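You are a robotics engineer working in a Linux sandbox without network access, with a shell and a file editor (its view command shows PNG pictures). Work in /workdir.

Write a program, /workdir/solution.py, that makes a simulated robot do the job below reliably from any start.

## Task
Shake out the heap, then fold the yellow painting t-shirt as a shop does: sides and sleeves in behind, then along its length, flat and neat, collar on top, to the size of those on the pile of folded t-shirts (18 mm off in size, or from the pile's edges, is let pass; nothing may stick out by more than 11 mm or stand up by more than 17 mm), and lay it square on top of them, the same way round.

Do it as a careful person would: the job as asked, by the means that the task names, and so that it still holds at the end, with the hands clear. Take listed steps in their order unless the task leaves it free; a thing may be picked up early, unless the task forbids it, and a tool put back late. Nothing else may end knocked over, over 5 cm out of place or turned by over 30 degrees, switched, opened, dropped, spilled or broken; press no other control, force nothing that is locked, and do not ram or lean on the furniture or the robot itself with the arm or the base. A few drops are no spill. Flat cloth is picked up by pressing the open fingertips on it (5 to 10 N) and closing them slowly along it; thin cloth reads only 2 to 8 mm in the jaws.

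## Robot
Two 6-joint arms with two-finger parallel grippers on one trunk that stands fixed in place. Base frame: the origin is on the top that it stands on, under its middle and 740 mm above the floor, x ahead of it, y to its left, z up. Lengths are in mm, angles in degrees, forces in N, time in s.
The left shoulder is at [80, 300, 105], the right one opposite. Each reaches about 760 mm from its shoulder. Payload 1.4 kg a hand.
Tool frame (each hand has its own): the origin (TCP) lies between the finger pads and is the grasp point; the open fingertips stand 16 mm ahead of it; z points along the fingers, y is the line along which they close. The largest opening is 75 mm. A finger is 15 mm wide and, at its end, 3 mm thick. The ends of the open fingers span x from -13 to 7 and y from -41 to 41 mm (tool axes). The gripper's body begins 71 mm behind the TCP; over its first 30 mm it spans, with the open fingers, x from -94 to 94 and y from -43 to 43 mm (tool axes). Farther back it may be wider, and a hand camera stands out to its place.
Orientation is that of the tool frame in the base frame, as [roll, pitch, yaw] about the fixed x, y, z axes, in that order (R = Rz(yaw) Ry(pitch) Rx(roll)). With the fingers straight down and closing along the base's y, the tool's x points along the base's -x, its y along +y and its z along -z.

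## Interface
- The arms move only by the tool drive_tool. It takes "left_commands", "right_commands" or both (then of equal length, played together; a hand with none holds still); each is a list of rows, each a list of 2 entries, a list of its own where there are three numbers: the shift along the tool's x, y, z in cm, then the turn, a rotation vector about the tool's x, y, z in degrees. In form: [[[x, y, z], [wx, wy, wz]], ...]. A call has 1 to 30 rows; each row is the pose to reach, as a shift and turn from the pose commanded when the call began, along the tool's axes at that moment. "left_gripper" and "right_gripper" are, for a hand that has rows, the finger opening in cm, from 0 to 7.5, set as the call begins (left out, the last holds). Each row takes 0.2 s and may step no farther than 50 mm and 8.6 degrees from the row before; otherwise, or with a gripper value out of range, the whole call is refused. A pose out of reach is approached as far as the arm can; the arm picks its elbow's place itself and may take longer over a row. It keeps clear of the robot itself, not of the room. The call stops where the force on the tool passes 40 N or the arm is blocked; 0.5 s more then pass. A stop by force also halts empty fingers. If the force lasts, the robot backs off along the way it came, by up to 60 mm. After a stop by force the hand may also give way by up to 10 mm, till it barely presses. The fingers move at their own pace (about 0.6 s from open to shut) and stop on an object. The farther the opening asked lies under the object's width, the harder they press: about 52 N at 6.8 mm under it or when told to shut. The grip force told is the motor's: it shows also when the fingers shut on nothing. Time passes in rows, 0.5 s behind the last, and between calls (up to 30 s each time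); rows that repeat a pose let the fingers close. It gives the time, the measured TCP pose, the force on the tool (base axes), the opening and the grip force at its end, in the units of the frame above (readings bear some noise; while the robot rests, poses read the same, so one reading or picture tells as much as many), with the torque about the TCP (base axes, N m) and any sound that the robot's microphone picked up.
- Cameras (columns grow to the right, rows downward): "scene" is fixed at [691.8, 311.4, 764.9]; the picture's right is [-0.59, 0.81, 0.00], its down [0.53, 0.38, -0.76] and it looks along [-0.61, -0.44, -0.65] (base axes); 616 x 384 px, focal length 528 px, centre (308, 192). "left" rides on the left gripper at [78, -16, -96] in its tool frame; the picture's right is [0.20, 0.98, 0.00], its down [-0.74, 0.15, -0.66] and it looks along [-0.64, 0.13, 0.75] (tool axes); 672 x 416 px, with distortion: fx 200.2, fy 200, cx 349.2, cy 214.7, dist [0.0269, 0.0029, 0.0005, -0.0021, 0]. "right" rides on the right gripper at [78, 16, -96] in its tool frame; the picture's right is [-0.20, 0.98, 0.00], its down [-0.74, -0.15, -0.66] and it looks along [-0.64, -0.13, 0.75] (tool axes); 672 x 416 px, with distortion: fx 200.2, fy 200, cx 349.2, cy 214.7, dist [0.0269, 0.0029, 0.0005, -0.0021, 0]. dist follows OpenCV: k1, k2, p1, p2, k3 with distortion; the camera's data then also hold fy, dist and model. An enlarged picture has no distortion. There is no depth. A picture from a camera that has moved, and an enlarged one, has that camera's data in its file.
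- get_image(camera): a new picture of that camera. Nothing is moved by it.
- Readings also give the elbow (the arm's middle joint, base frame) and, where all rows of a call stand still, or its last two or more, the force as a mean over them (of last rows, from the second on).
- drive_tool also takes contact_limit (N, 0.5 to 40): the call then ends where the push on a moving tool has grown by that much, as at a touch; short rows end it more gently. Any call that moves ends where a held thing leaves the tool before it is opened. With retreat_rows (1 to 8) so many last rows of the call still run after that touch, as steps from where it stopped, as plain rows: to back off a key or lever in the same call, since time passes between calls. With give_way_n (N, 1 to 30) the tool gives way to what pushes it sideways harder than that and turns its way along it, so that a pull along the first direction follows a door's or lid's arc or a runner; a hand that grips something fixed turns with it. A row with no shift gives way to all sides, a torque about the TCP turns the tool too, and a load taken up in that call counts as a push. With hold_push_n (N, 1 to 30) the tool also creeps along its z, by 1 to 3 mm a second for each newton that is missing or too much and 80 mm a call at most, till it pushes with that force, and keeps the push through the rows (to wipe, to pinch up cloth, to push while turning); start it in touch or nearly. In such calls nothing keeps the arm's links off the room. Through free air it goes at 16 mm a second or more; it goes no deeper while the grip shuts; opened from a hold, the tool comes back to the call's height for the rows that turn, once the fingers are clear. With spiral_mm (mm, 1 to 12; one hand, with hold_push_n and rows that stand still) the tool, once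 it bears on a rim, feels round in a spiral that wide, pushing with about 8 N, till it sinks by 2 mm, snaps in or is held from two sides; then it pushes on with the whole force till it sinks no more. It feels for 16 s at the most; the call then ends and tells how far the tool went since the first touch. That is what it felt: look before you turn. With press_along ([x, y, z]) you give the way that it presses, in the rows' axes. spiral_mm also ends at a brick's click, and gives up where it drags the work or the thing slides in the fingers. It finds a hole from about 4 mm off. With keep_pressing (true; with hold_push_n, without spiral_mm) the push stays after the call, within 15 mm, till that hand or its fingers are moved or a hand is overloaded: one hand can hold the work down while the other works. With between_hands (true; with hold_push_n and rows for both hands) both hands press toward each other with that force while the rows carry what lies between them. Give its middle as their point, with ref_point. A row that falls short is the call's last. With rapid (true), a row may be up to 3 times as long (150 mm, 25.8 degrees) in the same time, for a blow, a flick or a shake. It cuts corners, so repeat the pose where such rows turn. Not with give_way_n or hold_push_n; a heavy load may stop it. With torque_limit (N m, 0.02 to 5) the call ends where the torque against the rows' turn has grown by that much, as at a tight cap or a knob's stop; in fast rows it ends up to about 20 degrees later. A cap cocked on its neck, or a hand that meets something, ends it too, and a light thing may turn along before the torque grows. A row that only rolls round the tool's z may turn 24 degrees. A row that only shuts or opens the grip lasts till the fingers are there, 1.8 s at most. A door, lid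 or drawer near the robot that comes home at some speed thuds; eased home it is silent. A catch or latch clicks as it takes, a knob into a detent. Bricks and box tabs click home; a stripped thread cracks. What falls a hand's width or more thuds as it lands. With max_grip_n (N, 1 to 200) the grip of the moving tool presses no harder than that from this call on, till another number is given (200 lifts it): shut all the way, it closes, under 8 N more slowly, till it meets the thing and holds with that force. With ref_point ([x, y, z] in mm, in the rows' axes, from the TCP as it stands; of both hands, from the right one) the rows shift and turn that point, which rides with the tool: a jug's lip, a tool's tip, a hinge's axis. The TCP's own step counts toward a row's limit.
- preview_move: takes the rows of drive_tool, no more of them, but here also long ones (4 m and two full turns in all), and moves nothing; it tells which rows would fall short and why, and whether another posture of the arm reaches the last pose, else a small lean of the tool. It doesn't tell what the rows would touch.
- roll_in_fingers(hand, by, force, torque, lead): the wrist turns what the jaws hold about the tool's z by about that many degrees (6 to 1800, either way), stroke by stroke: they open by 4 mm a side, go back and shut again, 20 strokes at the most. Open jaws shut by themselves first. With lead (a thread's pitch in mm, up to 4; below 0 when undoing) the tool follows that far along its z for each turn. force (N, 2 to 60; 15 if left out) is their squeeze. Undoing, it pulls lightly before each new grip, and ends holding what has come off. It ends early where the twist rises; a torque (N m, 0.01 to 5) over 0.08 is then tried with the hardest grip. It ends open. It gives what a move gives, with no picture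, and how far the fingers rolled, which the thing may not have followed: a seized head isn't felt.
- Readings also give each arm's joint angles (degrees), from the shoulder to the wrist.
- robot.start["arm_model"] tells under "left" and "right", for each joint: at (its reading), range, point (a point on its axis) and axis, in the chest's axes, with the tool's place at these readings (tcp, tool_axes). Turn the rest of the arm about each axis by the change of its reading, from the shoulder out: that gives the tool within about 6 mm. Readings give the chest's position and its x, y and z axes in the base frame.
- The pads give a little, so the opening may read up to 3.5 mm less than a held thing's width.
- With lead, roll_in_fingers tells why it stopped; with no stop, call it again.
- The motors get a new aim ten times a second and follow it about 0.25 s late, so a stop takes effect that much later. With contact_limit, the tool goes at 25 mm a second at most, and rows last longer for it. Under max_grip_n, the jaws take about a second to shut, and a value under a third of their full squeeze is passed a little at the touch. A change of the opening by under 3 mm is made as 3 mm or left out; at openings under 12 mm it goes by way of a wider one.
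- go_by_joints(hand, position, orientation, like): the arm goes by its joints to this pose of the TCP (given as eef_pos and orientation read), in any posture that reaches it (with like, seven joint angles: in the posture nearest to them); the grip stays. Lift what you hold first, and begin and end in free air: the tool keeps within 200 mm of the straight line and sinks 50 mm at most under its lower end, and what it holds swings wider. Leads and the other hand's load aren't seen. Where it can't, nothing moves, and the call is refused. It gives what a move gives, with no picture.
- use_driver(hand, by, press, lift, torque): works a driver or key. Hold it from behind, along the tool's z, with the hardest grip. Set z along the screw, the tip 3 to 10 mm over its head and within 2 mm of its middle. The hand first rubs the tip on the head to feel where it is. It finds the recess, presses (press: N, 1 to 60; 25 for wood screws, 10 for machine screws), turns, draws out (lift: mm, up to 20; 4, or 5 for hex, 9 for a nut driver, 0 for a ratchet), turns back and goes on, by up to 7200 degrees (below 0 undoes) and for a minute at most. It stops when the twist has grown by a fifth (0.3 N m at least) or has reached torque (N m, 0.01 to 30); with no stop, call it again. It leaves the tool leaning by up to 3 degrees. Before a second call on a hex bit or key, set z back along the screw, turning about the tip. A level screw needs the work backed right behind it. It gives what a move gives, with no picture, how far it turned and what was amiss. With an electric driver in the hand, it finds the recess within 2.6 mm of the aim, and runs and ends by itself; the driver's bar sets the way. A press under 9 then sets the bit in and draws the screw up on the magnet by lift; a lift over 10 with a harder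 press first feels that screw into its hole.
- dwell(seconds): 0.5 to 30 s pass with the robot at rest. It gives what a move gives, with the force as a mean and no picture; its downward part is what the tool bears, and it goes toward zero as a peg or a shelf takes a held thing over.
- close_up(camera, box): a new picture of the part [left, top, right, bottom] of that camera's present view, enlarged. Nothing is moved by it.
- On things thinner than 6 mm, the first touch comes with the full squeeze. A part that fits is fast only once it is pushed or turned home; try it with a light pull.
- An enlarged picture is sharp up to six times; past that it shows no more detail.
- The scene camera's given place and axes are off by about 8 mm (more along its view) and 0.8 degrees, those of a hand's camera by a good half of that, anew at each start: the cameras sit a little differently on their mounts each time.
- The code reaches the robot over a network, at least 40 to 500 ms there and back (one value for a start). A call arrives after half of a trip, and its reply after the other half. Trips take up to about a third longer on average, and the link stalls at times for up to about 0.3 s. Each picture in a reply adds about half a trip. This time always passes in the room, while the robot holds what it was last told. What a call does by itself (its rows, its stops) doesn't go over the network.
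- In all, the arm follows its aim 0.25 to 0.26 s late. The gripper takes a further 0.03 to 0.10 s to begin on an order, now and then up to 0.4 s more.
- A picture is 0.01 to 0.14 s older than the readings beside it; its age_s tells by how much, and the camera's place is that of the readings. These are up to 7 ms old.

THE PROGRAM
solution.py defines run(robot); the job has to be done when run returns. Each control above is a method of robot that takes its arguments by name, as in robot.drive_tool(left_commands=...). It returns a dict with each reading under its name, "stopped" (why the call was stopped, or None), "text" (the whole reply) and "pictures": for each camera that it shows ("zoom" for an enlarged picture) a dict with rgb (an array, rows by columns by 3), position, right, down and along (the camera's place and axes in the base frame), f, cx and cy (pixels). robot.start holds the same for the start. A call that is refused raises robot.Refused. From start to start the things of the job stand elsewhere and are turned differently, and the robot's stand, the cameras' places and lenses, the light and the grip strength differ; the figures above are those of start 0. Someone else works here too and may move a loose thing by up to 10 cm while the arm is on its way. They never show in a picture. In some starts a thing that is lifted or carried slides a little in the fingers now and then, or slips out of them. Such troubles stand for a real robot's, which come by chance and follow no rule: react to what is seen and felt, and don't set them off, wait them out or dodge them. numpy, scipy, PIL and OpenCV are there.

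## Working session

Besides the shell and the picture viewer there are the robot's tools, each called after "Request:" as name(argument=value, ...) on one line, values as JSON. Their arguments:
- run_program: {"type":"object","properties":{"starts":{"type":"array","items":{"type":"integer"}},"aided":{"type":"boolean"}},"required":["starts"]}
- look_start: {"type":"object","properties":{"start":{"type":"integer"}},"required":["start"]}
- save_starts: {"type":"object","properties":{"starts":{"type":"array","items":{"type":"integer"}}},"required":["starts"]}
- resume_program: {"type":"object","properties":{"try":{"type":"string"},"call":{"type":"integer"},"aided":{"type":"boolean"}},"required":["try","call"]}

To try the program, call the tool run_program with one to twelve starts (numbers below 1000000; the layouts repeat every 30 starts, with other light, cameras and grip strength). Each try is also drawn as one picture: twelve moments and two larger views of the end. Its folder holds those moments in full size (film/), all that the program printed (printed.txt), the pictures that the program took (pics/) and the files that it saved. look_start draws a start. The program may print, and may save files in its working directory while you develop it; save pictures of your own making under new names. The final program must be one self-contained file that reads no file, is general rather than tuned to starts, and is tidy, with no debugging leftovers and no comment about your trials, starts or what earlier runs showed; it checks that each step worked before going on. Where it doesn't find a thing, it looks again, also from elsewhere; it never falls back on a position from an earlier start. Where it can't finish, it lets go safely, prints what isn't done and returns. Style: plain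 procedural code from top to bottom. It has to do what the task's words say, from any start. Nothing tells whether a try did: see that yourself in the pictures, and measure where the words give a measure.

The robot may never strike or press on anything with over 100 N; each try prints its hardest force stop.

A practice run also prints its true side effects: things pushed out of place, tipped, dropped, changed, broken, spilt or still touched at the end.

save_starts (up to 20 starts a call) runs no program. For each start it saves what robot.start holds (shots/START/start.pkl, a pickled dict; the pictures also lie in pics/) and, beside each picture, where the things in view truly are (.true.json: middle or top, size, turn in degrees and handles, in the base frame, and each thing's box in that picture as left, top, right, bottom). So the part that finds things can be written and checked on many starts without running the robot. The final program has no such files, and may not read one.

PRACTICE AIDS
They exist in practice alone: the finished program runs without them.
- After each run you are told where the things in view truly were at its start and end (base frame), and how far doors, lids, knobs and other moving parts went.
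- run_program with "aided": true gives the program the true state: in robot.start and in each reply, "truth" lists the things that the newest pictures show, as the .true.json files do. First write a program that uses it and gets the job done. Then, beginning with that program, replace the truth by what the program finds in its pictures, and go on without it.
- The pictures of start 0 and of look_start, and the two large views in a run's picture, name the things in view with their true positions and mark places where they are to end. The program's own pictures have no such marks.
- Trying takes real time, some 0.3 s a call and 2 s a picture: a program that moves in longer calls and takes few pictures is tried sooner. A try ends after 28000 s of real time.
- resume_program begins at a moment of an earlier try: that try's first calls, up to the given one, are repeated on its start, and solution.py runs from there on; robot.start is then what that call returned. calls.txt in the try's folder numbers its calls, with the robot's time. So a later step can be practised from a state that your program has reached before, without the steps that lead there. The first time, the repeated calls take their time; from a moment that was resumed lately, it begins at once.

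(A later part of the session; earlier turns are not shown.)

```bash
cd /workdir; cat tools/exp020.py; echo ------------------; cat tools/exp010.py
```

```text
FOLD = 103


def turn_over(h, p, jaw, shift, width=34, lean=25, arc=0.75):
    yaw = hand_yaw(h, p + shift / 2, jaw)
    if not pinch({h: (p, ori(yaw))}, width=width):
        let_go([h])
        return False
    back, radius = -unit(shift), np.linalg.norm(shift) / 2
    end = easy_lean(h, np.r_[p + shift, 16], yaw, lean * back)
    path = [{h: (np.r_[p + shift * (1 - np.cos(a)) / 2, 16 * a / np.pi + arc * radius * np.sin(a)], between((p, ori(yaw)), (p, end), a / np.pi)[1])} for a in np.linspace(0, np.pi, 9)[1:]]
    move(*path, step=25, swing=7, tag="arc")
    still([h], 1, grip=24, tag="open")
    move({h: (np.r_[p + shift - 30 * back, 20], end)}, {h: (np.r_[p + shift - 45 * back, 90], end)}, step=35, tag="off")
    return True


def body_flip(h, mask, frame, at):
    origin, axes, half = frame
    s = 1 if h == "left" else -1
    u, v = axes @ (even(outline(mask), 2) - origin).T
    out = (s * u[np.abs(v - at) < 6]).max()
    stand_aside(HANDS[h == "left"])
    for bite in (3, 11):
        end = 2 * FOLD - (out - bite - 17) - 4
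        log("body flip", h, round(out), at, round(end))
        if turn_over(h, origin + s * (out - bite) * axes[0] + at * axes[1], heading(axes[0]), -s * (out - bite - end) * axes[0]):
            break


def sleeve_flip(h, mask, frame, rise):
    origin, axes, half = frame
    s = 1 if h == "left" else -1
    edge = even(outline(mask), 2)
    u, v = axes @ (edge - origin).T
    k = np.argmax(np.where((v > 250) & (v < 430) & (edge[:, 0] < 532), s * u + 0.2 * (v - 330), -999))
    out, at = s * u[k], v[k]
    stand_aside(HANDS[h == "left"])
    for bite in (3, 11):
        end = 2 * FOLD - (max(out, 240) - bite - 17) - 2
        log("sleeve flip", h, round(out), round(at), round(end))
        if turn_over(h, origin + s * (out - bite) * axes[0] + at * axes[1], heading(axes[0]), -s * (out - bite - end) * axes[0] + rise * axes[1]):
            break


def strip_frame(mask):
    points = mask_points(mask)
    (cx, cy), (w, l), angle = cv2.minAreaRect(points.astype(np.float32))
    angle = (angle + 45) % 90 - 45
    axes = np.array([way(angle + 90), way(angle)])
    u, v = axes @ (points - [cx, cy]).T
    widths = [(round(u[np.abs(v - v.min() - k) < 4].max()), round(u[np.abs(v - v.min() - k) < 4].min())) for k in np.arange(20, np.ptp(v), 40)]
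    log("strip", round(cx), round(cy), round(angle), "len", round(np.ptp(v)), widths)
    return np.array([cx, cy]) + v.min() * axes[1], axes, np.ptp(v)


def splayed(centre, z, lean=0, angle=0, half=80):
    return {h: (np.r_[centre + s * half * way(90 + angle), z], leaning(angle - 90 * s, lean * way(angle) - 26 * s * way(90 + angle))) for h, s in zip(HANDS, (1, -1))}


def hold_end(mask, origin, axes, far):
    u, v = axes @ (outline(mask) - origin).T
    grips, angle = {}, heading(axes[1])
    for h, s in zip(HANDS, (1, -1)):
        near = v[np.abs(u - s * 80) < 8]
        at = near.max() - 8 if far else near.min() + 5
        grips[h] = (origin + s * 80 * axes[0] + at * axes[1], splayed(origin, 0, 0, angle)[h][1])
    got = pinch(grips, z=2, width=34)
    return got, (grips["left"][0] + grips["right"][0]) / 2


def slide(h, p, shift, z=2):
    """Presses one hand on the cloth and slides it over the table."""
    R = ori(hand_yaw(h, p + shift, heading(shift) + 90 if 0 else 0))
    stand_aside(HANDS[h == "left"])
    swing_to({h: (np.r_[p, 75], R)}, grip=24, hold=1, tag="over")
    move(*[{h: (np.r_[p, z + k], R)} for k in (32, 12, 5, 0)], rows=4, tag="press")
    move({h: (np.r_[p + shift, z], R)}, step=18, hold=1, tag="slide")
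    move({h: (np.r_[p + shift, z + 15], R)}, {h: (np.r_[p + shift, 80], R)}, rows=2, tag="off")


def collar_over(mask):
    origin, axes, length = strip_frame(mask)
    got, mid = hold_end(mask, origin, axes, True)
    if len(got) < 2:
        let_go(HANDS)
        return False
    angle, y = heading(axes[1]), mid[1]
    held = (mid - origin) @ axes[1] - 12
    top = 222
    reach = 585

    def at(x, z, lean):
        return splayed(mid + (x - mid[0]) * axes[1], z, lean, angle)
    move(at(mid[0] + 3, 40, 8), at(reach - 15, 130, 20), at(reach, top, 28), step=28, hold=1, tag="raise")
    keep("raised", [photo(h) for h in HANDS])
    tr()
    hem = reach - (held + 12 + 82 - top)
    log("true hem", np.mean(np.array(truth()["own_corners"])[:2, 0]) - 8)
    end = hem - 24
    fold = end + top
    log("hem", hem, "held", held)
    move(at(fold - 15, top, 28), at(fold - 0.35 * top, 0.8 * top, 28), at(fold - 0.7 * top, 0.45 * top, 28), at(end + 15, 55, 28), at(end, 28, 28), step=28, tag="over")
    still(HANDS, 1, grip=24, tag="open")
    move(at(end - 28, 30, 25), at(end - 32, 100, 15), step=35, tag="off")
    return True


def packet_frame(mask):
    origin, axes, length = strip_frame(mask)
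    u, v = axes @ (outline(mask) - origin).T
    middle = np.abs(v - length / 2) < 30
    return origin + length / 2 * axes[1], axes, length, u[middle].max(), u[middle].min()


def pile_pictures(name):
    goal = S["red"]["centre"]
    stereo(name, (goal[0] - 160, goal[0] + 160, goal[1] - 150, goal[1] + 150), PILE, 65)
    log(truth())


def scoop_turn(h, angle, lean, skew=0):
    s = 1 if h == "left" else -1
    return leaning(angle + skew, -s * lean * way(angle + 90 + skew))


def reach_over(goal, angle, half):
    """The skew and lean with which the right hand best reaches its edge of the packet on the pile, and by how much it falls short."""
    for short in range(0, 200, 10):
        p = np.r_[goal - (half + short) * way(angle + 90), 66]
        options = []
        for skew in range(0, -51, -10):
            for lean in range(55, 81, 5):
                R = scoop_turn("right", angle, lean, skew)
                if min(ik("right", p + [0, 0, z] - TIP * R[:, 2], R)[1] for z in (0, 55)) > 8:
                    options.append((lean - 0.5 * skew, skew, lean))
        if options:
            return min(options)[1:] + (short,)


def drag_on(mask):
    centre, axes, length, left, right = packet_frame(mask)
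    red = S["red"]
    goal, angle = np.array(red["centre"][:2]), red["yaw"] - 90
    start = heading(axes[1])
    out = left - 17

    def at(c, a, z, lean=15):
        return {"left": (np.r_[c + out * way(a + 90), z], leaning(a, -lean * way(a + 90)))}
    swing_to({"right": STEREO["right"] + [-15, 0, 0, 0, 0, 0]}, tag="aside")
    pinch({"left": (centre + out * axes[0], at(centre, start, 0)["left"][1])}, z=5, width=50)
    side = way(angle + 90)
    move(at(centre + 5 * axes[0], start, 45), at(goal - 300 * side, angle, 85), at(goal - 170 * side, angle, 105), step=25, tag="drag")
    swing_to({"right": PILE["right"] - [20, 0, 0, 0, 0, 0]}, hold=1)
    keep("hang", photo("right"))
    tr()
    move(at(goal - 60 * side, angle, 95), at(goal - 15 * side, angle, 75), at(goal, angle, 55), step=22, hold=1, tag="drag")
    still(["left"], 1, grip=44, tag="open")
    move(at(goal + 6 * side, angle, 90), at(goal + 10 * side, angle, 150), step=30, tag="off")


def carry_on(mask):
    centre, axes, length, left, right = packet_frame(mask)
    red = S["red"]
    goal, angle = np.array(red["centre"][:2]), red["yaw"] - 90
    start = heading(axes[1])
    centre = centre + (left + right) / 2 * axes[0]
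    half = (left - right) / 2 - 15

    def at(c, a, z, wide, lean=15):
        return {h: (np.r_[c + s * wide * way(a + 90), z], leaning(a, -s * (lean if s < 0 else 15) * way(a + 90))) for h, s in zip(HANDS, (1, -1))}
    pinch({h: (p[:2], R) for h, (p, R) in at(centre, start, 0, half).items()}, z=5, width=50, draw={"left": -15 * axes[0], "right": 15 * axes[0]})
    half -= 17
    side = way(angle + 90)
    move(at(centre, start, 60, half, 20), at(centre, start, 135, half, 30), step=25, hold=1, tag="lift")
    keep("hang", S["robot"].get_image(camera="scene")["pictures"]["scene"])
    keep("hang", photo("left"))
    tr()
    move(at(goal - 150 * side, angle, 135, half, 45), at(goal, angle, 130, half, 55), at(goal, angle, 60, half, 55), step=25, hold=1, tag="carry")
    still(HANDS, 1, grip={"left": 44, "right": 30}, tag="open")
    move(at(goal, angle, 75, half + 30, 55), at(goal, angle, 150, half + 50, 55), step=30, tag="off")


def run(robot):
    begin(robot)
    resume("010")
    v = start_no()
    import json
    S["red"] = [t for c in ("scene", "left") for t in json.load(open("/workdir/shots/%d/pics/000_%s.true.json" % (v, c)))["things"] if "red" in t["name"]][0]
    rgb, mask = overview("flat")
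    cost, a, b = find_hem(mask, lambda a, b: max(a[0], b[0]) < 230)
    frame = shirt_frame(mask, a, b)
    for h, at in zip(HANDS, (90, 90)):
        body_flip(h, mask, frame, at)
    rgb, mask = overview("body")
    for h, rise in zip(HANDS, (15, 15)):
        sleeve_flip(h, mask, frame, rise)
    rgb, mask = stereo("sides")
    origin, axes, length = strip_frame(mask)
    slide("right" if origin[1] > 0 else "left", origin + 60 * axes[1], np.array([62 - origin[0], 0]))
    rgb, mask = stereo("slid")
    collar_over(mask)
    rgb, mask = stereo("length")
    drag_on(mask)
    pile_pictures("pile")
    log("wall", time.strftime("%X"))
------------------


def far_pairs(mask):
    c = cv2.approxPolyDP(cv2.convexHull(outline(mask).astype(np.float32)), 10, True)[:, 0].astype(float)
    held = list(S["held"].values())
    out = []
    for i in range(len(c)):
        for j in range(i):
            span, depth = np.linalg.norm(c[i] - c[j]), 0
            if len(held) == 2:
                n = way(heading(held[0] - held[1]) + 90)
                depth = max(abs((c[k] - held[0]) @ n) for k in (i, j))
            if span > 260 and (len(held) < 2 or depth > 60):
                out.append((span + 1.5 * depth, c[i], c[j]))
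    return [(a, b) for _, a, b in sorted(out, key=lambda t: -t[0])][:6]


def gap_to_held(p):
    return min([np.linalg.norm(p - q) for q in S["held"].values()] + [999])


def one_handed(mask, tries):
    points = mask_points(mask)
    edge = outline(mask)
    score = np.linalg.norm(edge - points.mean(0), axis=1) - 1000 * np.array([gap_to_held(p) < 80 for p in edge])
    for k in np.argsort(-score)[::5]:
        p, jaw = grip_at(mask, edge[k], 24 + 12 * (tries % 4))
        for h in (HANDS if p[1] > -40 else HANDS[::-1]):
            if can_pinch(h, p, hand_yaw(h, p, jaw)) is not None:
                stand_aside(HANDS[h == "left"])
                if pinch({h: (p, ori(hand_yaw(h, p, jaw)))}, width=46):
                    hang_out(h)
                    return True
                let_go([h])
                return False
    return False


def sleeves_of(mask, frame):
    origin, axes, half = frame
    u, v = axes @ (mask_points(mask) - origin).T
    return [np.sum((s * u > half + 12) & (v > 200)) * CELL ** 2 for s in (1, -1)]


def flatten():
    last, repeats, misses = "heap", 0, 0
    S["held"] = {}
    for cycle in range(9):
        rgb, mask = overview(last)
        area = mask.sum() * CELL ** 2 / 180000
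        grips = None
        if last == "hem" and area > 0.6:
            cost, a, b = find_hem(mask, lambda a, b: max(gap_to_held(a), gap_to_held(b)) < 80)
            frame = shirt_frame(mask, a, b) if a is not None else None
            paint = paint_area(rgb, mask)
            log("hem", round(cost, 1), "paint", paint, frame and (frame[0].round(), round(heading(frame[1][1])), round(frame[2]), sleeves_of(mask, frame)))
            if frame and paint > 150 and P["turn"]:
                grips, lay = two_grips(mask, a, b), "aside"
            elif frame and frame[2] > 165 and min(sleeves_of(mask, frame)) > 900 and area > 0.74:
                return mask, frame
            elif frame and repeats < 2:
                grips, lay = two_grips(mask, a, b), "in"
        elif last == "aside":
            grips, lay = two_grips(mask, S["held"]["right"] + [-14, 14], S["held"]["left"] + [14, 14]), "in"
        if not grips and area > 0.4:
            cost, a, b = find_hem(mask, lambda a, b: max(gap_to_held(a), gap_to_held(b)) > 120 and (last == "hem" or min(gap_to_held(a), gap_to_held(b)) > 60))
            log("other hem", round(cost, 1), a, b)
            if cost < 4 and not (last == "hem" and area > 0.72):
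                grips, lay = either_way(mask, a, b), "in"
        if not grips:
            grips, lay = next(filter(None, (either_way(mask, a, b) for a, b in far_pairs(mask))), None), "out"
        if grips:
            repeats = repeats + 1 if lay == "in" and last == "hem" else 0
            last = {"in": "hem"}.get(lay, lay) if spread_out(grips, lay) else "one"
        else:
            misses += not one_handed(mask, misses)
            last = "one"
    return None, None


def flip(h, p, jaw, shift, lean):
    """Pinches the cloth's edge at p and turns it over in an arc that ends shift farther on."""
    yaw = hand_yaw(h, p + shift / 2, jaw)
    if not pinch({h: (p, ori(yaw))}, width=P["small"]):
        let_go([h])
        return False
    back, radius = -unit(shift), np.linalg.norm(shift) / 2
    end = easy_lean(h, np.r_[p + shift, 14], yaw, lean * back)
    arc = [{h: (np.r_[p + shift * (1 - np.cos(a)) / 2, 14 * a / np.pi + P["arc"] * radius * np.sin(a)], between((p, ori(yaw)), (p, end), a / np.pi)[1])} for a in np.linspace(0, np.pi, 9)[1:]]
    move(*arc, step=25, swing=7, tag="arc")
    still([h], 1, grip=P["small"], tag="open")
    move({h: (np.r_[p + shift - 22 * back, 24], end)}, {h: (np.r_[p + shift - 35 * back, 90], end)}, step=35, tag="off")
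    return True


def fold_side(h, mask, frame, parts):
    origin, axes, half = frame
    s = 1 if h == "left" else -1
    edge = even(outline(mask), 2)
    u, v = axes @ (edge - origin).T
    stand_aside(HANDS[h == "left"])
    for part in parts:
        for at in ([P["vs"], P["vs"] - 15, P["vs"] - 30] if part == "sleeve" else P["vh"] + np.arange(0, 100, 10)):
            near = np.flatnonzero((np.abs(v - at) < 3) & (s * u > 0))
            out = (s * u[near]).max() - P["bite"]
            p = origin + s * out * axes[0] + at * axes[1]
            if can_pinch(h, p, hand_yaw(h, p, heading(axes[0]))) is not None:
                break
        log("flip", h, part, p.round(), round(out), at)
        flip(h, p, heading(axes[0]), -s * 2 * (out - 108) * axes[0], P["lean"])


def strip_frame(mask):
    points = mask_points(mask)
    (cx, cy), (w, l), angle = cv2.minAreaRect(points.astype(np.float32))
    angle = ((angle if w > l else angle + 90) + 90) % 180 - 90
    axes = np.array([way(angle + 90), way(angle)])
    u, v = axes @ (points - [cx, cy]).T
    widths = [(round(u[np.abs(v - v.min() - k) < 4].max()), round(u[np.abs(v - v.min() - k) < 4].min())) for k in np.arange(20, np.ptp(v), 40)]
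    log("strip", round(cx), round(cy), round(angle), "len", round(np.ptp(v)), widths)
    return np.array([cx, cy]) + v.min() * axes[1], axes, np.ptp(v)


def shift_in(origin, axes):
    p = origin + 22 * axes[1]
    stand_aside("left")
    yaw = hand_yaw("right", p, heading(axes[1]))
    pinch({"right": (p, ori(yaw))})
    end = np.array([86, p[1]])
    move({"right": (np.r_[p - 10 * axes[1], 14], ori(yaw))}, {"right": (np.r_[end + [8, 0], 14], ori(yaw))}, {"right": (np.r_[end, 4], ori(yaw))}, step=20, tag="shift")
    let_go(["right"])


def fold_length(mask):
    origin, axes, length = strip_frame(mask)
    u, v = axes @ (outline(mask) - origin).T
    grips = {}
    for h, s in zip(HANDS, (1, -1)):
        at = v[np.abs(u - s * 82) < 6].max() - P["top"]
        p = origin + s * 82 * axes[0] + at * axes[1]
        grips[h] = p - max(p[0] - 532, 0) * axes[1]
    yaw = heading(axes[1])
    pinch({h: (p, ori(yaw)) for h, p in grips.items()}, z=2, width=P["small"])
    mid = (grips["left"] + grips["right"]) / 2
    held = (mid - origin) @ axes[1]
    log("held at", held, "length", length)

    def pair(x, z, lean):
        return {h: (np.r_[x, mid[1] + s * 80, z], leaning(0, (lean, 0))) for h, s in zip(HANDS, (1, -1))}
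    top = held - 245
    end = 545 - top
    lean = P["tilt"]
    move(pair(mid[0] + 5, 60, 15), pair(545, top - 15, 45), step=30, tag="raise")
    move(*[pair(545 - top * np.sin(a), 18 + (top - 33) * np.cos(a) * 0.95 + max(lean - 45, 0) * a / 1.57, 45 + (lean - 45) * a / 1.57) for a in (0.4, 0.8, 1.1, 1.35, 1.57)], step=30, tag="over")
    still(HANDS, 1, grip=P["small"], tag="open")
    move(pair(end - 35, 30 + max(lean - 45, 0), lean), pair(end - 45, 130, lean), step=35, tag="off")


def transfer(mask):
    origin, axes, length = strip_frame(mask)
    if abs(heading(axes[1])) > 45:
        axes = np.array([way(heading(axes[1]) % 180), way(heading(axes[1]) % 180 - 90)])
    points = mask_points(mask)
    u, v = axes @ points.T
    centre = axes.T @ [(u.max() + u.min()) / 2, (v.max() + v.min()) / 2]
    length = np.ptp(v)
    p = centre + (length / 2 - 32) * axes[1]
    p[0] = min(p[0], 525)
    reach = (p - centre) @ axes[1]
    red = S["red"]
    goal, d = np.array(red["centre"][:2]), way(red["yaw"] - 90)
    stand_aside("right")
    jaw = P["jaw"]
    yaw = hand_yaw("left", p, heading(axes[1]) + jaw)
    pinch({"left": (p, ori(yaw))}, z=6, width=50)
    yaw2 = yaw + heading(d) - heading(axes[1])
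    hang = reach + length / 2
    near = goal - (length / 2 - 15) * d
    move({"left": (np.r_[p - 20 * axes[1], 90], ori(yaw))}, {"left": (np.r_[p - 140 * axes[1], hang + 30], ori(yaw))}, {"left": (np.r_[(p - 140 * axes[1] + near) / 2 + [30, 0], hang + 85], ori(yaw))}, {"left": (np.r_[near, hang + 75], ori(yaw2))}, step=35, hold=3, tag="carry")
    S["robot"].get_image(camera="scene")
    move(*[{"left": (np.r_[near + (hang - 15) * a * d, 52 + (hang - 10) * b], ori(yaw2))} for a, b in ((0.05, 0.95), (0.3, 0.7), (0.65, 0.35), (0.9, 0.1), (1, 0))], step=25, tag="place")
    let_go(["left"], width=50)


def zooms(name):
    for h in HANDS:
        keep("zoom" + name, correct(h, prepare(h, S["robot"].close_up(camera=h, box=[130, 0, 610, 297])["pictures"]["zoom"]), False))


def run(robot):
    begin(robot)
    v = start_no()
    P.update(quick=v % 2, turn=v % 4 == 0, inset=[18, 24][v // 2 % 2], small=[24, 34][v % 2], bite=[4, 12, 20][v % 3], lean=[25, 50][v // 6 % 2], arc=0.8,
             vs=[320, 350][v // 3 % 2], vh=[35, 80][v // 2 % 2], top=[15, 35][v // 3 % 2], tilt=[45, 75][v // 2 % 2], jaw=[0, 90][v % 2], order=v // 4 % 3)
    log(P)
    set_up_cameras()
    S["red"] = truth(robot.start, "red")
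    mask, frame = flatten()
    if mask is None:
        return
    if P["order"] == 2:
        shift_in(*frame[:2])
        rgb, mask = overview("shifted")
        cost, a, b = find_hem(mask, lambda a, b: max(a[0], b[0]) < 200)
        frame = shirt_frame(mask, a, b)
    for h in HANDS:
        fold_side(h, mask, frame, ["hem", "sleeve"] if P["order"] == 1 else ["sleeve", "hem"])
        rgb, after = overview("side")
    zooms("sides")
    origin, axes, length = strip_frame(after)
    if P["order"] != 2:
        shift_in(origin, axes)
        rgb, after = overview("shifted")
    fold_length(after)
    rgb, after = overview("length")
    zooms("length")
    S["red"] = truth(None, "red") or S["red"]
    transfer(after)
    swing_to({"left": np.array([0., 0, 65, 70, 90, 0])}, hold=1, grip=75)
    keep("pile", [photo("left")])
    log(truth())
```

```bash
cd /workdir; ls runs | tail -40; ls runs/020_start14 runs/020_start14/film; cat tools/fake.py tools/sheet.py tools/last.sh tools/sv.py tools/st.py tools/data.py tools/ov.py tools/mkpk.py; cat shots/0/pics/000_scene.true.json
```

```text
008_start10
008_start11
008_start13
008_start17
008_start18
008_start20
009_start0
009_start1
009_start10
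009_start11
009_start2
009_start3
009_start4
009_start5
009_start6
009_start7
009_start8
009_start9
010_start12
010_start13
010_start14
010_start15
010_start16
010_start17
010_start18
010_start19
010_start20
010_start21
010_start22
010_start23
011_start14
012_start19
013_start14
014_start14
015_start14
016_start14
017_start14
018_start14
019_start14
020_start14
runs/020_start14:
01_flat.pkl
01_flat.png
02_body.pkl
02_body.png
03_st_sides.pkl
04_st_slid.pkl
05_raised.pkl
06_st_length.pkl
07_hang.pkl
08_st_pile.pkl
calls.txt
film
film.png
log.txt
pics
printed.txt
solution.py

runs/020_start14/film:
00_83s.png
01_89s.png
02_100s.png
03_105s.png
04_119s.png
05_126s.png
06_143s.png
07_152s.png
08_173s.png
09_183s.png
10_203s.png
11_204s.png
"""Kinematic stand-in for the robot, only to catch slips in the code before a real try."""
import pickle,numpy as np,sys,importlib.util,os
from scipy.spatial.transform import Rotation as Rot
class Refused(Exception):pass
class Fake:
    Refused=Refused
    def __init__(s,M,n):
        s.M=M;s.k=0;s.pk=[];s.start=pickle.load(open(f'/workdir/shots/{n}/start.pkl','rb'));s.r=dict(s.start)
        import json;s.start['truth']=s.r['truth']=json.load(open(f'/workdir/shots/{n}/pics/000_scene.true.json'))['things']
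        s.c={h:(np.array(s.r[h+'_eef_pos']),Rot.from_euler('xyz',s.r[h+'_orientation'],degrees=True).as_matrix()) for h in('left','right')}
    def drive_tool(s,**k):
        s.r=dict(s.r);lim=3 if k.get('rapid') else 1;n=0
        for h in('left','right'):
            rows=k.get(h+'_commands')
            if rows is None: continue
            assert 1<=len(rows)<=30;n=len(rows)
            p0,R0=s.c[h];pp,RR=p0,R0
            for d,w in rows:
                p=p0+R0@np.array(d)*10;R=R0@Rot.from_rotvec(w,degrees=True).as_matrix()
                if np.linalg.norm(p-pp)>50*lim or np.degrees(Rot.from_matrix(RR.T@R).magnitude())>8.6*lim: raise Refused('step %s %.1f %.1f'%(h,np.linalg.norm(p-pp),np.degrees(Rot.from_matrix(RR.T@R).magnitude())))
                pp,RR=p,R;q,miss=s.M.ik(h,p,R);miss=3-miss
                if miss>3: print('   reach',h,p.round(),round(miss),q.round())
            s.c[h]=(pp,RR);pp=pp.copy();pp[1]-=(8*(1 if h=='left' else -1) if abs(pp[1]+40)>175 and s.r[h+'_opening']<10 and pp[2]>300 else 0);s.r[h+'_eef_pos']=pp.tolist();s.r[h+'_orientation']=Rot.from_matrix(RR).as_euler('xyz',degrees=True).tolist();s.r[h+'_joint angles']=np.insert(q,2,0).tolist()
            if h+'_gripper' in k: s.r[h+'_opening']=max(4,k[h+'_gripper']*10)
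        s.r['clock']+=n*.2+.8
        return s.r
    def get_image(s,camera):
        if s.pk:
            pics,T=pickle.load(open(s.pk[min(s.k//2,len(s.pk)-1)],'rb'))[:2];s.k+=1;s.r['truth']=T;s.pic=pics[camera=='right']
        return dict(s.r,pictures={camera:s.start['pictures'][camera]})
    def close_up(s,camera,box): return dict(s.r,pictures={'zoom':s.start['pictures'][camera]})
    def dwell(s,seconds): return s.r
def load(f='/workdir/solution.py'):
    sp=importlib.util.spec_from_file_location('sol',f);M=importlib.util.module_from_spec(sp);sp.loader.exec_module(M);return M
if __name__=='__main__':
    for n in sys.argv[1:]:
        os.makedirs(f'/tmp/f_start{n}',exist_ok=True);os.chdir(f'/tmp/f_start{n}');os.system('rm -f *')
        M=load();F=Fake(M,int(n)%30);
        if os.environ.get('PK'):
            import glob;files=sorted(f for f in glob.glob(os.environ['PK']+'/*.pkl') if 'zoom' not in f)
            def photo(h): F.pk=files;F.get_image(h);M.S['last']['truth']=F.r['truth'];return F.pic
            M.photo=photo
        M.run(F);print(n,'clock',F.r['clock'])
"""sheet.py run [starts] : one row of plan views per start"""
import sys,glob,cv2,numpy as np,os
run=sys.argv[1];W=int(os.environ.get('W',200));first=int(os.environ.get('F',0));last=int(os.environ.get('L',99))
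ds=sorted(glob.glob(f'/workdir/runs/{run}_start*'),key=lambda d:int(d.split('start')[-1].split('_')[0]))
if sys.argv[2:]: ds=[d for d in ds if d.split('start')[-1].split('_')[0] in sys.argv[2:]]
rows=[]
for d in ds:
    fs=sorted(glob.glob(d+'/[0-9][0-9]_*.png'));fs=fs[first:last]
    r=[]
    for f in fs:
        im=cv2.imread(f);im=cv2.resize(im,(W,int(W*.825)),interpolation=cv2.INTER_AREA)
        cv2.putText(im,d.split('start')[-1]+' '+os.path.basename(f)[:-4],(2,11),0,.4,(0,0,0),3);cv2.putText(im,d.split('start')[-1]+' '+os.path.basename(f)[:-4],(2,11),0,.4,(255,255,255),1);r.append(im)
    rows.append(r)
if os.environ.get('C'):
    c=int(os.environ['C']);a=sum(rows,[]);rows=[a[i:i+c] for i in range(0,len(a),c)]
n=max(map(len,rows));z=np.zeros((int(W*.825),W,3),np.uint8)
cv2.imwrite('/workdir/view/a.png',np.vstack([np.hstack(r+[z]*(n-len(r))) for r in rows if r]))
cd /workdir; d=$(ls -d runs/* | tail -1); cat $d/log.txt | grep -vE "^(aside|stereo|overview|off|offsets|open) " | sed "s/'name': 'yellow painting t-shirt', //; s/\.0,/,/g; s/\.0]/]/g; s/np.float64//g" | cut -c1-${1:-200} | tail -${2:-32}; H=300 python tools/sv.py $d/*st_*.pkl
python - $d <<'F'
import sys,glob,pickle,cv2,numpy as np
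a=cv2.imread('view/a.png');ims=[]
for f in sorted(glob.glob(sys.argv[1]+'/*hang*.pkl')): ims.append(cv2.resize(pickle.load(open(f,'rb'))['rgb'][:330,100:560,::-1],(390,280)))
z=[cv2.resize(z['rgb'][...,::-1],(int(300*z['rgb'].shape[1]/z['rgb'].shape[0]),300)) for f in sorted(glob.glob(sys.argv[1]+'/*st_pile*.pkl'))[-1:] for z in pickle.load(open(f,'rb'))[0]]
rows=[a]
if z: rows=[np.hstack([a]+z)] if a.shape[0]==300 and a.shape[1]<700 else [a,np.hstack(z)]
if ims: rows.append(np.hstack(ims))
W=max(r.shape[1] for r in rows);cv2.imwrite('view/a.png',np.vstack([np.pad(r,((0,0),(0,W-r.shape[1]),(0,0))) for r in rows]))
F
"""sv.py pkl... : stereo pictures (raw left zoom, plan, heights)"""
import sys,os;sys.path.insert(0,'/workdir/tools')
from st import *
out=[]
H=int(os.environ.get('H',330))
for f in sys.argv[1:]:
    (a,b),box,z0,pics=pickle.load(open(f,'rb'))
    lo=40 if z0>40 else 0
    z,s,col=sweep(a,b,box[1],box[3],box[3]-box[2],box[1]-box[0],zs=np.arange(lo-10,lo+80,1.5))
    im=paint(z,s,col,lo,lo+60);w=im.shape[1]//2
    x,y=np.meshgrid(box[1]-1.5*np.arange(im.shape[0]),box[3]-1.5*np.arange(w),indexing='ij')
    u,v=M.project(a if z0<40 else b,np.stack([x,y,0*x+z0],-1));im[:,:w]=cv2.remap((a if z0<40 else b)['rgb'],u,v,cv2.INTER_CUBIC)[...,::-1]
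    im=cv2.resize(im,(int(im.shape[1]*H/im.shape[0]),H));t=f.split('runs/')[-1][:-4].replace('_start','/')
    cv2.putText(im,t,(2,H-4),0,.4,(0,0,0),3);cv2.putText(im,t,(2,H-4),0,.4,(255,255,255),1);out.append(im)
rows=[[]]
for im in out:
    if sum(i.shape[1] for i in rows[-1])+im.shape[1]>int(os.environ.get('W',1600)): rows.append([])
    rows[-1].append(im)
rows=[np.hstack(r) for r in rows];W=max(r.shape[1] for r in rows)
cv2.imwrite('/workdir/view/a.png',np.vstack([np.pad(r,((0,0),(0,W-r.shape[1]),(0,0))) for r in rows]))
"""height map by plane sweep from two pictures"""
import sys,pickle,numpy as np,cv2
sys.path.insert(0,'/workdir/tools')
import fake
M=fake.load()
def stack(p,x,y,zs):
    g=cv2.GaussianBlur(np.log(p['rgb'].astype(np.float32).sum(2)+20),(0,0),.6);out=[];cols=[]
    for z in zs:
        u,v=M.project(p,np.stack([x,y,0*x+z],-1));m=cv2.remap(g,u,v,cv2.INTER_LINEAR)
        m=m-cv2.GaussianBlur(m,(0,0),2.5);out.append(m/np.sqrt(cv2.GaussianBlur(m*m,(0,0),3)+1e-5));cols.append(cv2.remap(p['rgb'],u,v,cv2.INTER_LINEAR))
    return np.array(out),np.array(cols)
def score(A,B,win): return np.array([cv2.GaussianBlur(m,(0,0),win) for m in A*B])
def sweep(a,b,x0,y0,w,h,c=1.5,zs=np.arange(-10,80,1.5),win=4):
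    x,y=np.meshgrid(x0-c*np.arange(int(h/c)),y0-c*np.arange(int(w/c)),indexing='ij')
    A,cols=stack(a,x,y,zs);B,_=stack(b,x,y,zs);yel=M.is_yellow(cols[np.argmin(abs(zs-zs[0]-22))].astype(float))
    base=(b['position']-a['position'])[:2];ax=int(abs(base[0])>abs(base[1]))
    ds=np.arange(-9,10);sc=np.array([score(A,np.roll(B,d,1+ax),7).max(0) for d in ds])
    sel=yel&(np.arange(x.shape[0])[:,None]%6==0)&(np.arange(x.shape[1])%6==0)
    d,wt=ds[sc.argmax(0)][sel],np.maximum(sc.max(0)[sel]-.25,0)**2
    G=lambda x,y:np.stack([x*0+1,(x-x0+h/2)/200,(y-y0+w/2)/200],-1)
    k=np.array([np.median(d[wt>np.median(wt)]),0,0])
    for s in (4,3,2,1,1,.7,.7):
        ww=wt/(1+((G(x[sel],y[sel])@k-d)/s)**2)**2;g=G(x[sel],y[sel]);k=np.linalg.solve(g.T@(g*ww[:,None])+1e-6*np.eye(3),g.T@(ww*d))
    off=c*G(x,y)@k
    B,_=stack(b,x+off*(ax==0),y+off*(ax==1),zs);sc=score(A,B,win);sc=sc+.6*score(A,B,2.2*win);k=sc.argmax(0)
    return zs[k],sc.max(0)/1.6,np.take_along_axis(cols,k[None,...,None],0)[0]
def paint(z,s,col,lo=0,hi=60):
    im=cv2.applyColorMap(np.uint8(np.clip((z-lo)/(hi-lo),0,1)*255),cv2.COLORMAP_TURBO);im[~M.is_yellow(col.astype(float))]=128;im[s<.22]=60
    bar=cv2.applyColorMap(np.uint8(np.tile(np.linspace(0,255,im.shape[1]),(8,1))),cv2.COLORMAP_TURBO);bar[:,np.int32(np.arange(0,hi-lo,10)/(hi-lo)*im.shape[1])]=255;im[:8]=bar
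    return np.hstack([col[...,::-1],im])
if __name__=='__main__':
    out=[]
    for fa,fb in zip(sys.argv[1::2],sys.argv[2::2]):
        a,b=[pickle.load(open(f,'rb')) for f in (fa,fb)]
        z,s,col=sweep(a,b,590,130,350,490);out.append(paint(z,s,col));print(np.median(s[M.is_yellow(col.astype(float))]))
    cv2.imwrite('/workdir/view/a.png',cv2.resize(np.hstack(out),None,fx=1.2,fy=1.2))
"""collect plan views with truth into /tmp/views.pkl"""
import sys,glob,pickle,os,numpy as np,cv2
sys.path.insert(0,'/workdir/tools');import fake
M=fake.load()
out=pickle.load(open('/workdir/view/views.pkl','rb')) if os.path.exists('/workdir/view/views.pkl') else {}
for run in sys.argv[1:]:
  for f in sorted(glob.glob('/workdir/runs/%s_start*/[0-9][0-9]_*.pkl'%run)):
    key=f.split('runs/')[1][:-4].replace('_start','/')
    if key in out or not os.path.exists(f[:-4]+'.png'): continue
    d=pickle.load(open(f,'rb'))
    if not isinstance(d,tuple) or len(d)<3: continue
    rgb,mask=M.merge(d[0]);T=[t for t in d[1] or [] if 'yellow' in t['name']]
    out[key]=dict(rgb=rgb,mask=mask,T=T[0] if T else None,held=d[2],extra=d[3:] )
pickle.dump(out,open('/workdir/view/views.pkl','wb'));print(len(out))
import sys,pickle,numpy as np,cv2
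sys.path.insert(0,'/workdir/tools');import fake
M=fake.load()
V=pickle.load(open('/workdir/view/views.pkl','rb'))
def draw(k,extra=None,W=240):
    d=V[k];im=d['rgb'][...,::-1].copy()
    g=cv2.cvtColor(im,cv2.COLOR_BGR2GRAY).astype(np.float32);hp=g-cv2.GaussianBlur(g,(0,0),6);im=np.clip(im+1.2*hp[...,None]*d['mask'][...,None],0,255).astype(np.uint8)
    if d['T']:
        for p,c in zip(d['T']['own_corners']+[d['T']['neck']],[(255,0,0)]*2+[(0,0,255)]*2+[(0,160,0)]): cv2.circle(im,tuple(np.int32(M.to_cell(p[:2]))),4,c,-1)
    for p in (d['held'] or {}).values(): cv2.drawMarker(im,tuple(np.int32(M.to_cell(p))),(0,0,0),cv2.MARKER_CROSS,10,2)
    if extra: extra(im,d,k)
    im=im[45:310,185:525];im=cv2.resize(im,(W,int(W*265/340)),interpolation=cv2.INTER_AREA)
    t=k[1:];cv2.putText(im,t,(2,im.shape[0]-4),0,.38,(0,0,0),3);cv2.putText(im,t,(2,im.shape[0]-4),0,.38,(255,255,255),1);return im
def sheet(keys,extra=None,W=240,C=8):
    ims=[draw(k,extra,W) for k in keys];ims+=[0*ims[0]]*(-len(ims)%C)
    cv2.imwrite('/workdir/view/a.png',np.vstack([np.hstack(ims[i:i+C]) for i in range(0,len(ims),C)]))
if __name__=='__main__':
    ks=[k for k in V if all(a in k for a in sys.argv[1:])];print(len(ks));sheet(ks[:56])
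import pickle,sys,os,glob
os.system('mkdir -p /tmp/pk; rm -f /tmp/pk/*')
for i,f in enumerate(sys.argv[1:]):
    d=pickle.load(open(f,'rb'))
    if 'st_' in f: d=(d[3],None)
    pickle.dump(d,open('/tmp/pk/%02d.pkl'%i,'wb'))
{"time_s": 0.0, "things": [{"name": "yellow painting t-shirt", "centre": [245.0, 61.0, 35.0], "corners": [[330.0, 23.0, 10.0], [313.0, 170.0, 4.0], [145.0, 90.0, 6.0], [179.0, -37.0, 10.0]], "top_z": 128.0, "own_corners": [[250.0, 142.0, 2.0], [268.0, 66.0, 1.0], [147.0, 44.0, 1.0], [318.0, 122.0, 3.0]], "lies_open": 0.17, "neck": [192.0, -30.0, 2.0], "box": [295, 263, 404, 384]}, {"name": "folded red t-shirt", "centre": [357.0, 412.0, 31.0], "size": [215.0, 244.0, 21.0], "yaw": 97.0, "tilt": 0, "foot_top_z": [21.0, 41.0]}, {"name": "folded blue t-shirt", "centre": [345.0, 401.0, 10.0], "size": [215.0, 244.0, 21.0], "yaw": 95.0, "tilt": 0, "foot_top_z": [-2.0, 22.0]}]}
```

View /workdir/start0/pics/000_scene.png

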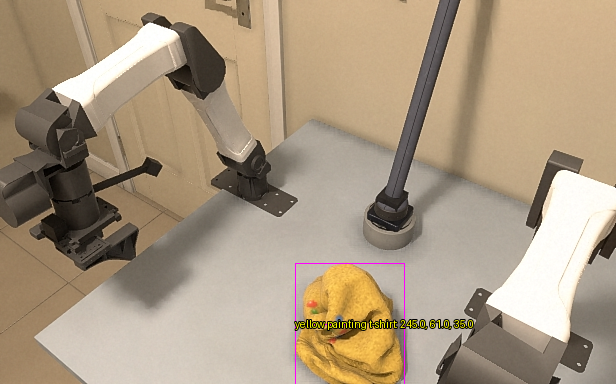

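View /workdir/runs/020_start14/film.png

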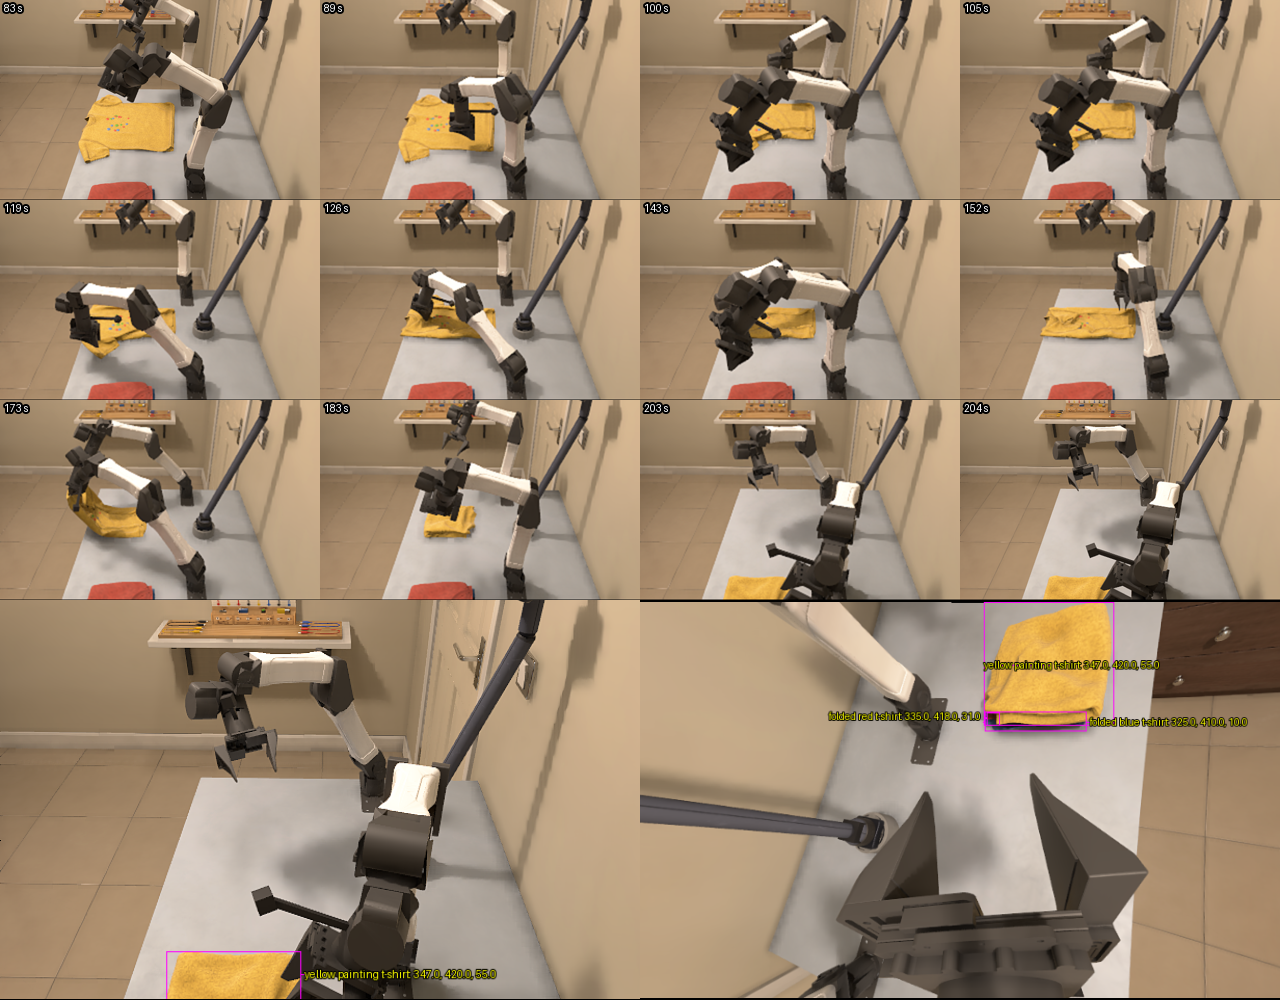

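```bash
cd /workdir; cat runs/020_start14/printed.txt; sh tools/last.sh 170 80; cat runs/020_start14/calls.txt | tail -5
```

```text
wall 12:10:48
VIEW 1 flat area 0.88
   T [[141, 122, 3], [139, -204, 11], [504, -285, 6], [511, 188, 17]] [570, -75, -43] 0.89 33.0
body flip left 172 90 50
over t=88.7/6 | l [229 115  92] e[ 1  2 -1]/0 tilt1 F[1 0 1] o34.4 g0 c341 
press t=90.1/11 | l [228 117  18] e[ 2  0 -3]/0 tilt1 F[ 2 -1 10] o34.4 g0 c347 
shut t=91.1/16 | l [227 113  18] e[ 2  4 -3]/1 tilt2 F[-1  1  8] o2.3 g53 c345 
arc t=93.2/25 | l [228  -9  32] e[ 0  1 -1]/1 tilt19 F[0 1 0] o2.2 g53 c194 
body flip right 170 90 52
over t=100.0/43 | l [384 452 324] e[-2 -2  2]/1 tilt45 F[0 0 0] o74.5 g0 | r [ 225 -217   92] e[ 2 -3 -2]/1 tilt2 F[0 1 0] o34.4 g0 c443 
press t=101.4/47 | r [ 226 -218   17] e[ 1 -1 -2]/1 tilt2 F[2 1 8] o34.4 g0 c448 
shut t=102.4/52 | r [ 225 -216   17] e[ 2 -3 -2]/2 tilt2 F[1 2 5] o0.0 g38 c448 
body flip right 170 90 60
over t=105.4/61 | r [ 227 -212   93] e[ 0  1 -2]/1 tilt2 F[-2 -1 -1] o32.9 g0 c439 
press t=106.8/65 | r [ 226 -211   18] e[ 1  0 -3]/1 tilt2 F[0 1 2] o32.9 g0 c442 
shut t=107.8/71 | r [ 226 -211   18] e[ 1 -1 -3]/1 tilt2 F[ 0 -1  3] o2.2 g53 c441 
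arc t=109.6/83 | r [ 227 -104   32] e[ 1 -1 -1]/1 tilt24 F[-2 -4 -1] o2.2 g53 c283 
VIEW 2 body area 0.68
   T [[146, -12, 14], [148, -130, 6], [463, -285, 8], [456, 168, 13]] [574, -71, -36] 0.7 35.0
sleeve flip left 218 315 -16
over t=119.0/102 | l [453 160  92] e[ 2  1 -1]/0 tilt2 F[-5  1 -1] o34.6 g0 c468 
press t=120.5/107 | l [456 160  18] e[-1  1 -3]/0 tilt1 F[ 4 -1  7] o34.6 g0 c472 
shut t=121.5/113 | l [455 159  18] e[ 0  3 -3]/1 tilt2 F[ 4 -1  6] o2.5 g52 c471 
arc t=124.7/130 | l [460 -70  31] e[ 1  0 -1]/1 tilt23 F[ 2 -2  1] o2.5 g52 c278 
sleeve flip right 227 321 -16
over t=131.3/143 | l [386 449 326] e[-4  1  0]/0 tilt45 F[1 0 2] o74.5 g0 | r [ 458 -278   90] e[0 0 1]/1 tilt3 F[0 0 2] o34.4 g0 c510 
press t=132.7/147 | r [ 456 -277   18] e[ 2 -1 -3]/1 tilt3 F[4 0 7] o34.4 g0 c510 
shut t=133.7/153 | r [ 454 -276   18] e[ 3 -2 -3]/1 tilt2 F[ 3 -1  6] o2.5 g53 c510 
arc t=137.2/170 | r [469 -33  32] e[ 1 -1 -1]/1 tilt23 F[-4 -4  0] o2.3 g53 c345 
STEREO 3 sides
   T [[147, -12, 14], [148, -130, 6], [483, -31, 23], [469, -85, 16]] [575, -71, -35] 0.55 30.0
strip 347 -63 2 len 429 [(107, -90), (109, -97), (106, -107), (104, -108), (110, -108), (111, -108), (105, -109), (102, -111), (96, -110), (90, -110), (85, -112)]
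over t=152.2/211 | l [192 -68  92] e[ 1 -1 -1]/0 tilt1 F[ 1 -4  0] o23.9 g0 c131 
press t=153.6/215 | l [192 -68  20] e[ 1 -1 -2]/0 tilt1 F[ 0 -1  3] o23.9 g0 c132 
slide t=155.2/222 | l [124 -65  21] e[-2 -4 -3]/1 tilt1 F[ 2 -2  4] o23.9 g0 c107 
STEREO 4 slid
   T [[87, -6, 14], [86, -127, 6], [429, -34, 24], [413, -88, 16]] [545, -76, 2] 0.58 31.0
strip 306 -64 0 len 468 [(106, -92), (106, -96), (104, -100), (104, -102), (108, -108), (110, -108), (110, -106), (106, -106), (100, -106), (96, -106), (90, -104), (36, -
over t=163.3/235 | l [507  23  92] e[ 0  0 -1]/0 tilt29 F[-4  2 -2] o33.7 g0 | r [ 517 -151   91] e[1 0 1]/0 tilt25 F[-4  0 -1] o34.4 g0 c75 
press t=164.7/240 | l [507  22  21] e[ 1  1 -5]/1 tilt27 F[ 5 -1 10] o33.7 g0 | r [ 517 -149   21] e[ 1 -2 -5]/1 tilt26 F[ 5  0 11] o34.4 g0 c71 
shut t=170.3/266 | l [508  20  20] e[ 0  3 -5]/1 tilt28 F[-3  2  5] o2.3 g53 | r [ 514 -148   21] e[ 4 -3 -5]/2 tilt26 F[ 0  0 10] o7.0 g6 c69 
raise t=173.0/282 | l [576  23 229] e[0 1 3]/1 tilt48 F[ 5 -2  3] o2.2 g53 | r [ 577 -150  233] e[1 0 2]/1 tilt40 F[-7 -2 -5] o4.0 g53 c75 
   T [[290, -17, 13], [293, -137, 7], [540, -43, 134], [567, -87, 131]] [602, -80, 227] 0.4 238.0
true hem 283.5
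hem 284.0 held 429.0
over t=177.2/308 | l [254  23  43] e[-1  0 -2]/1 tilt38 F[ 1 -1  2] o2.2 g53 | r [ 254 -149   44] e[-1 -2 -3]/1 tilt41 F[1 2 2] o4.0 g53 c68 
STEREO 6 length
   T [[272, -20, 10], [277, -140, 6], [322, -119, 10], [317, -28, 9]] [233, -73, 2] 0.29 44.0
strip 348 -70 2 len 235 [(71, -107), (106, -110), (107, -106), (105, -109), (102, -110), (111, -109)]
over t=186.3/327 | l [343  25  96] e[ 1 -1 -1]/1 tilt16 F[-3  2  0] o50.0 g0 c284 
press t=187.7/332 | l [345  22  25] e[-1  1 -5]/1 tilt16 F[ 3 -1  9] o49.9 g0 c309 
shut t=189.5/344 | l [347  20  24] e[-2  4 -4]/1 tilt17 F[1 0 3] o7.4 g34 c309 
drag t=193.1/364 | l [343 339 120] e[-3  0  1]/0 tilt16 F[0 0 0] o7.0 g33 c516 
 t=194.9/378 | r [431 -35 308] e[-1  0 -2]/0 tilt52 F[-3  0 -2] o75.1 g0 c350 
   T [[272, 328, 73], [277, 228, 6], [323, 249, 10], [314, 319, 69]] [235, 299, 27] 0.22 140.0
drag t=197.8/400 | l [334 505  72] e[-3  3 -1]/1 tilt17 F[-1 -2  2] o7.2 g32 c428 
STEREO 8 pile
   T [[263, 473, 55], [272, 338, 47], [318, 361, 48], [306, 465, 50]] [222, 416, 43] 0.29 90.0
{'centre': [347, 420, 55], 'corners': [[454, 308, 56], [433, 535, 46], [240, 526, 53], [229, 319, 64]], 'top_z': 90, 'own_corners': [[263, 473, 55], [272, 338, 47], [318,
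wall 12:17:47
136 203.2 s drive_tool
137 203.3 s get_image
138 203.5 s close_up
139 203.6 s get_image
140 203.8 s close_up
```

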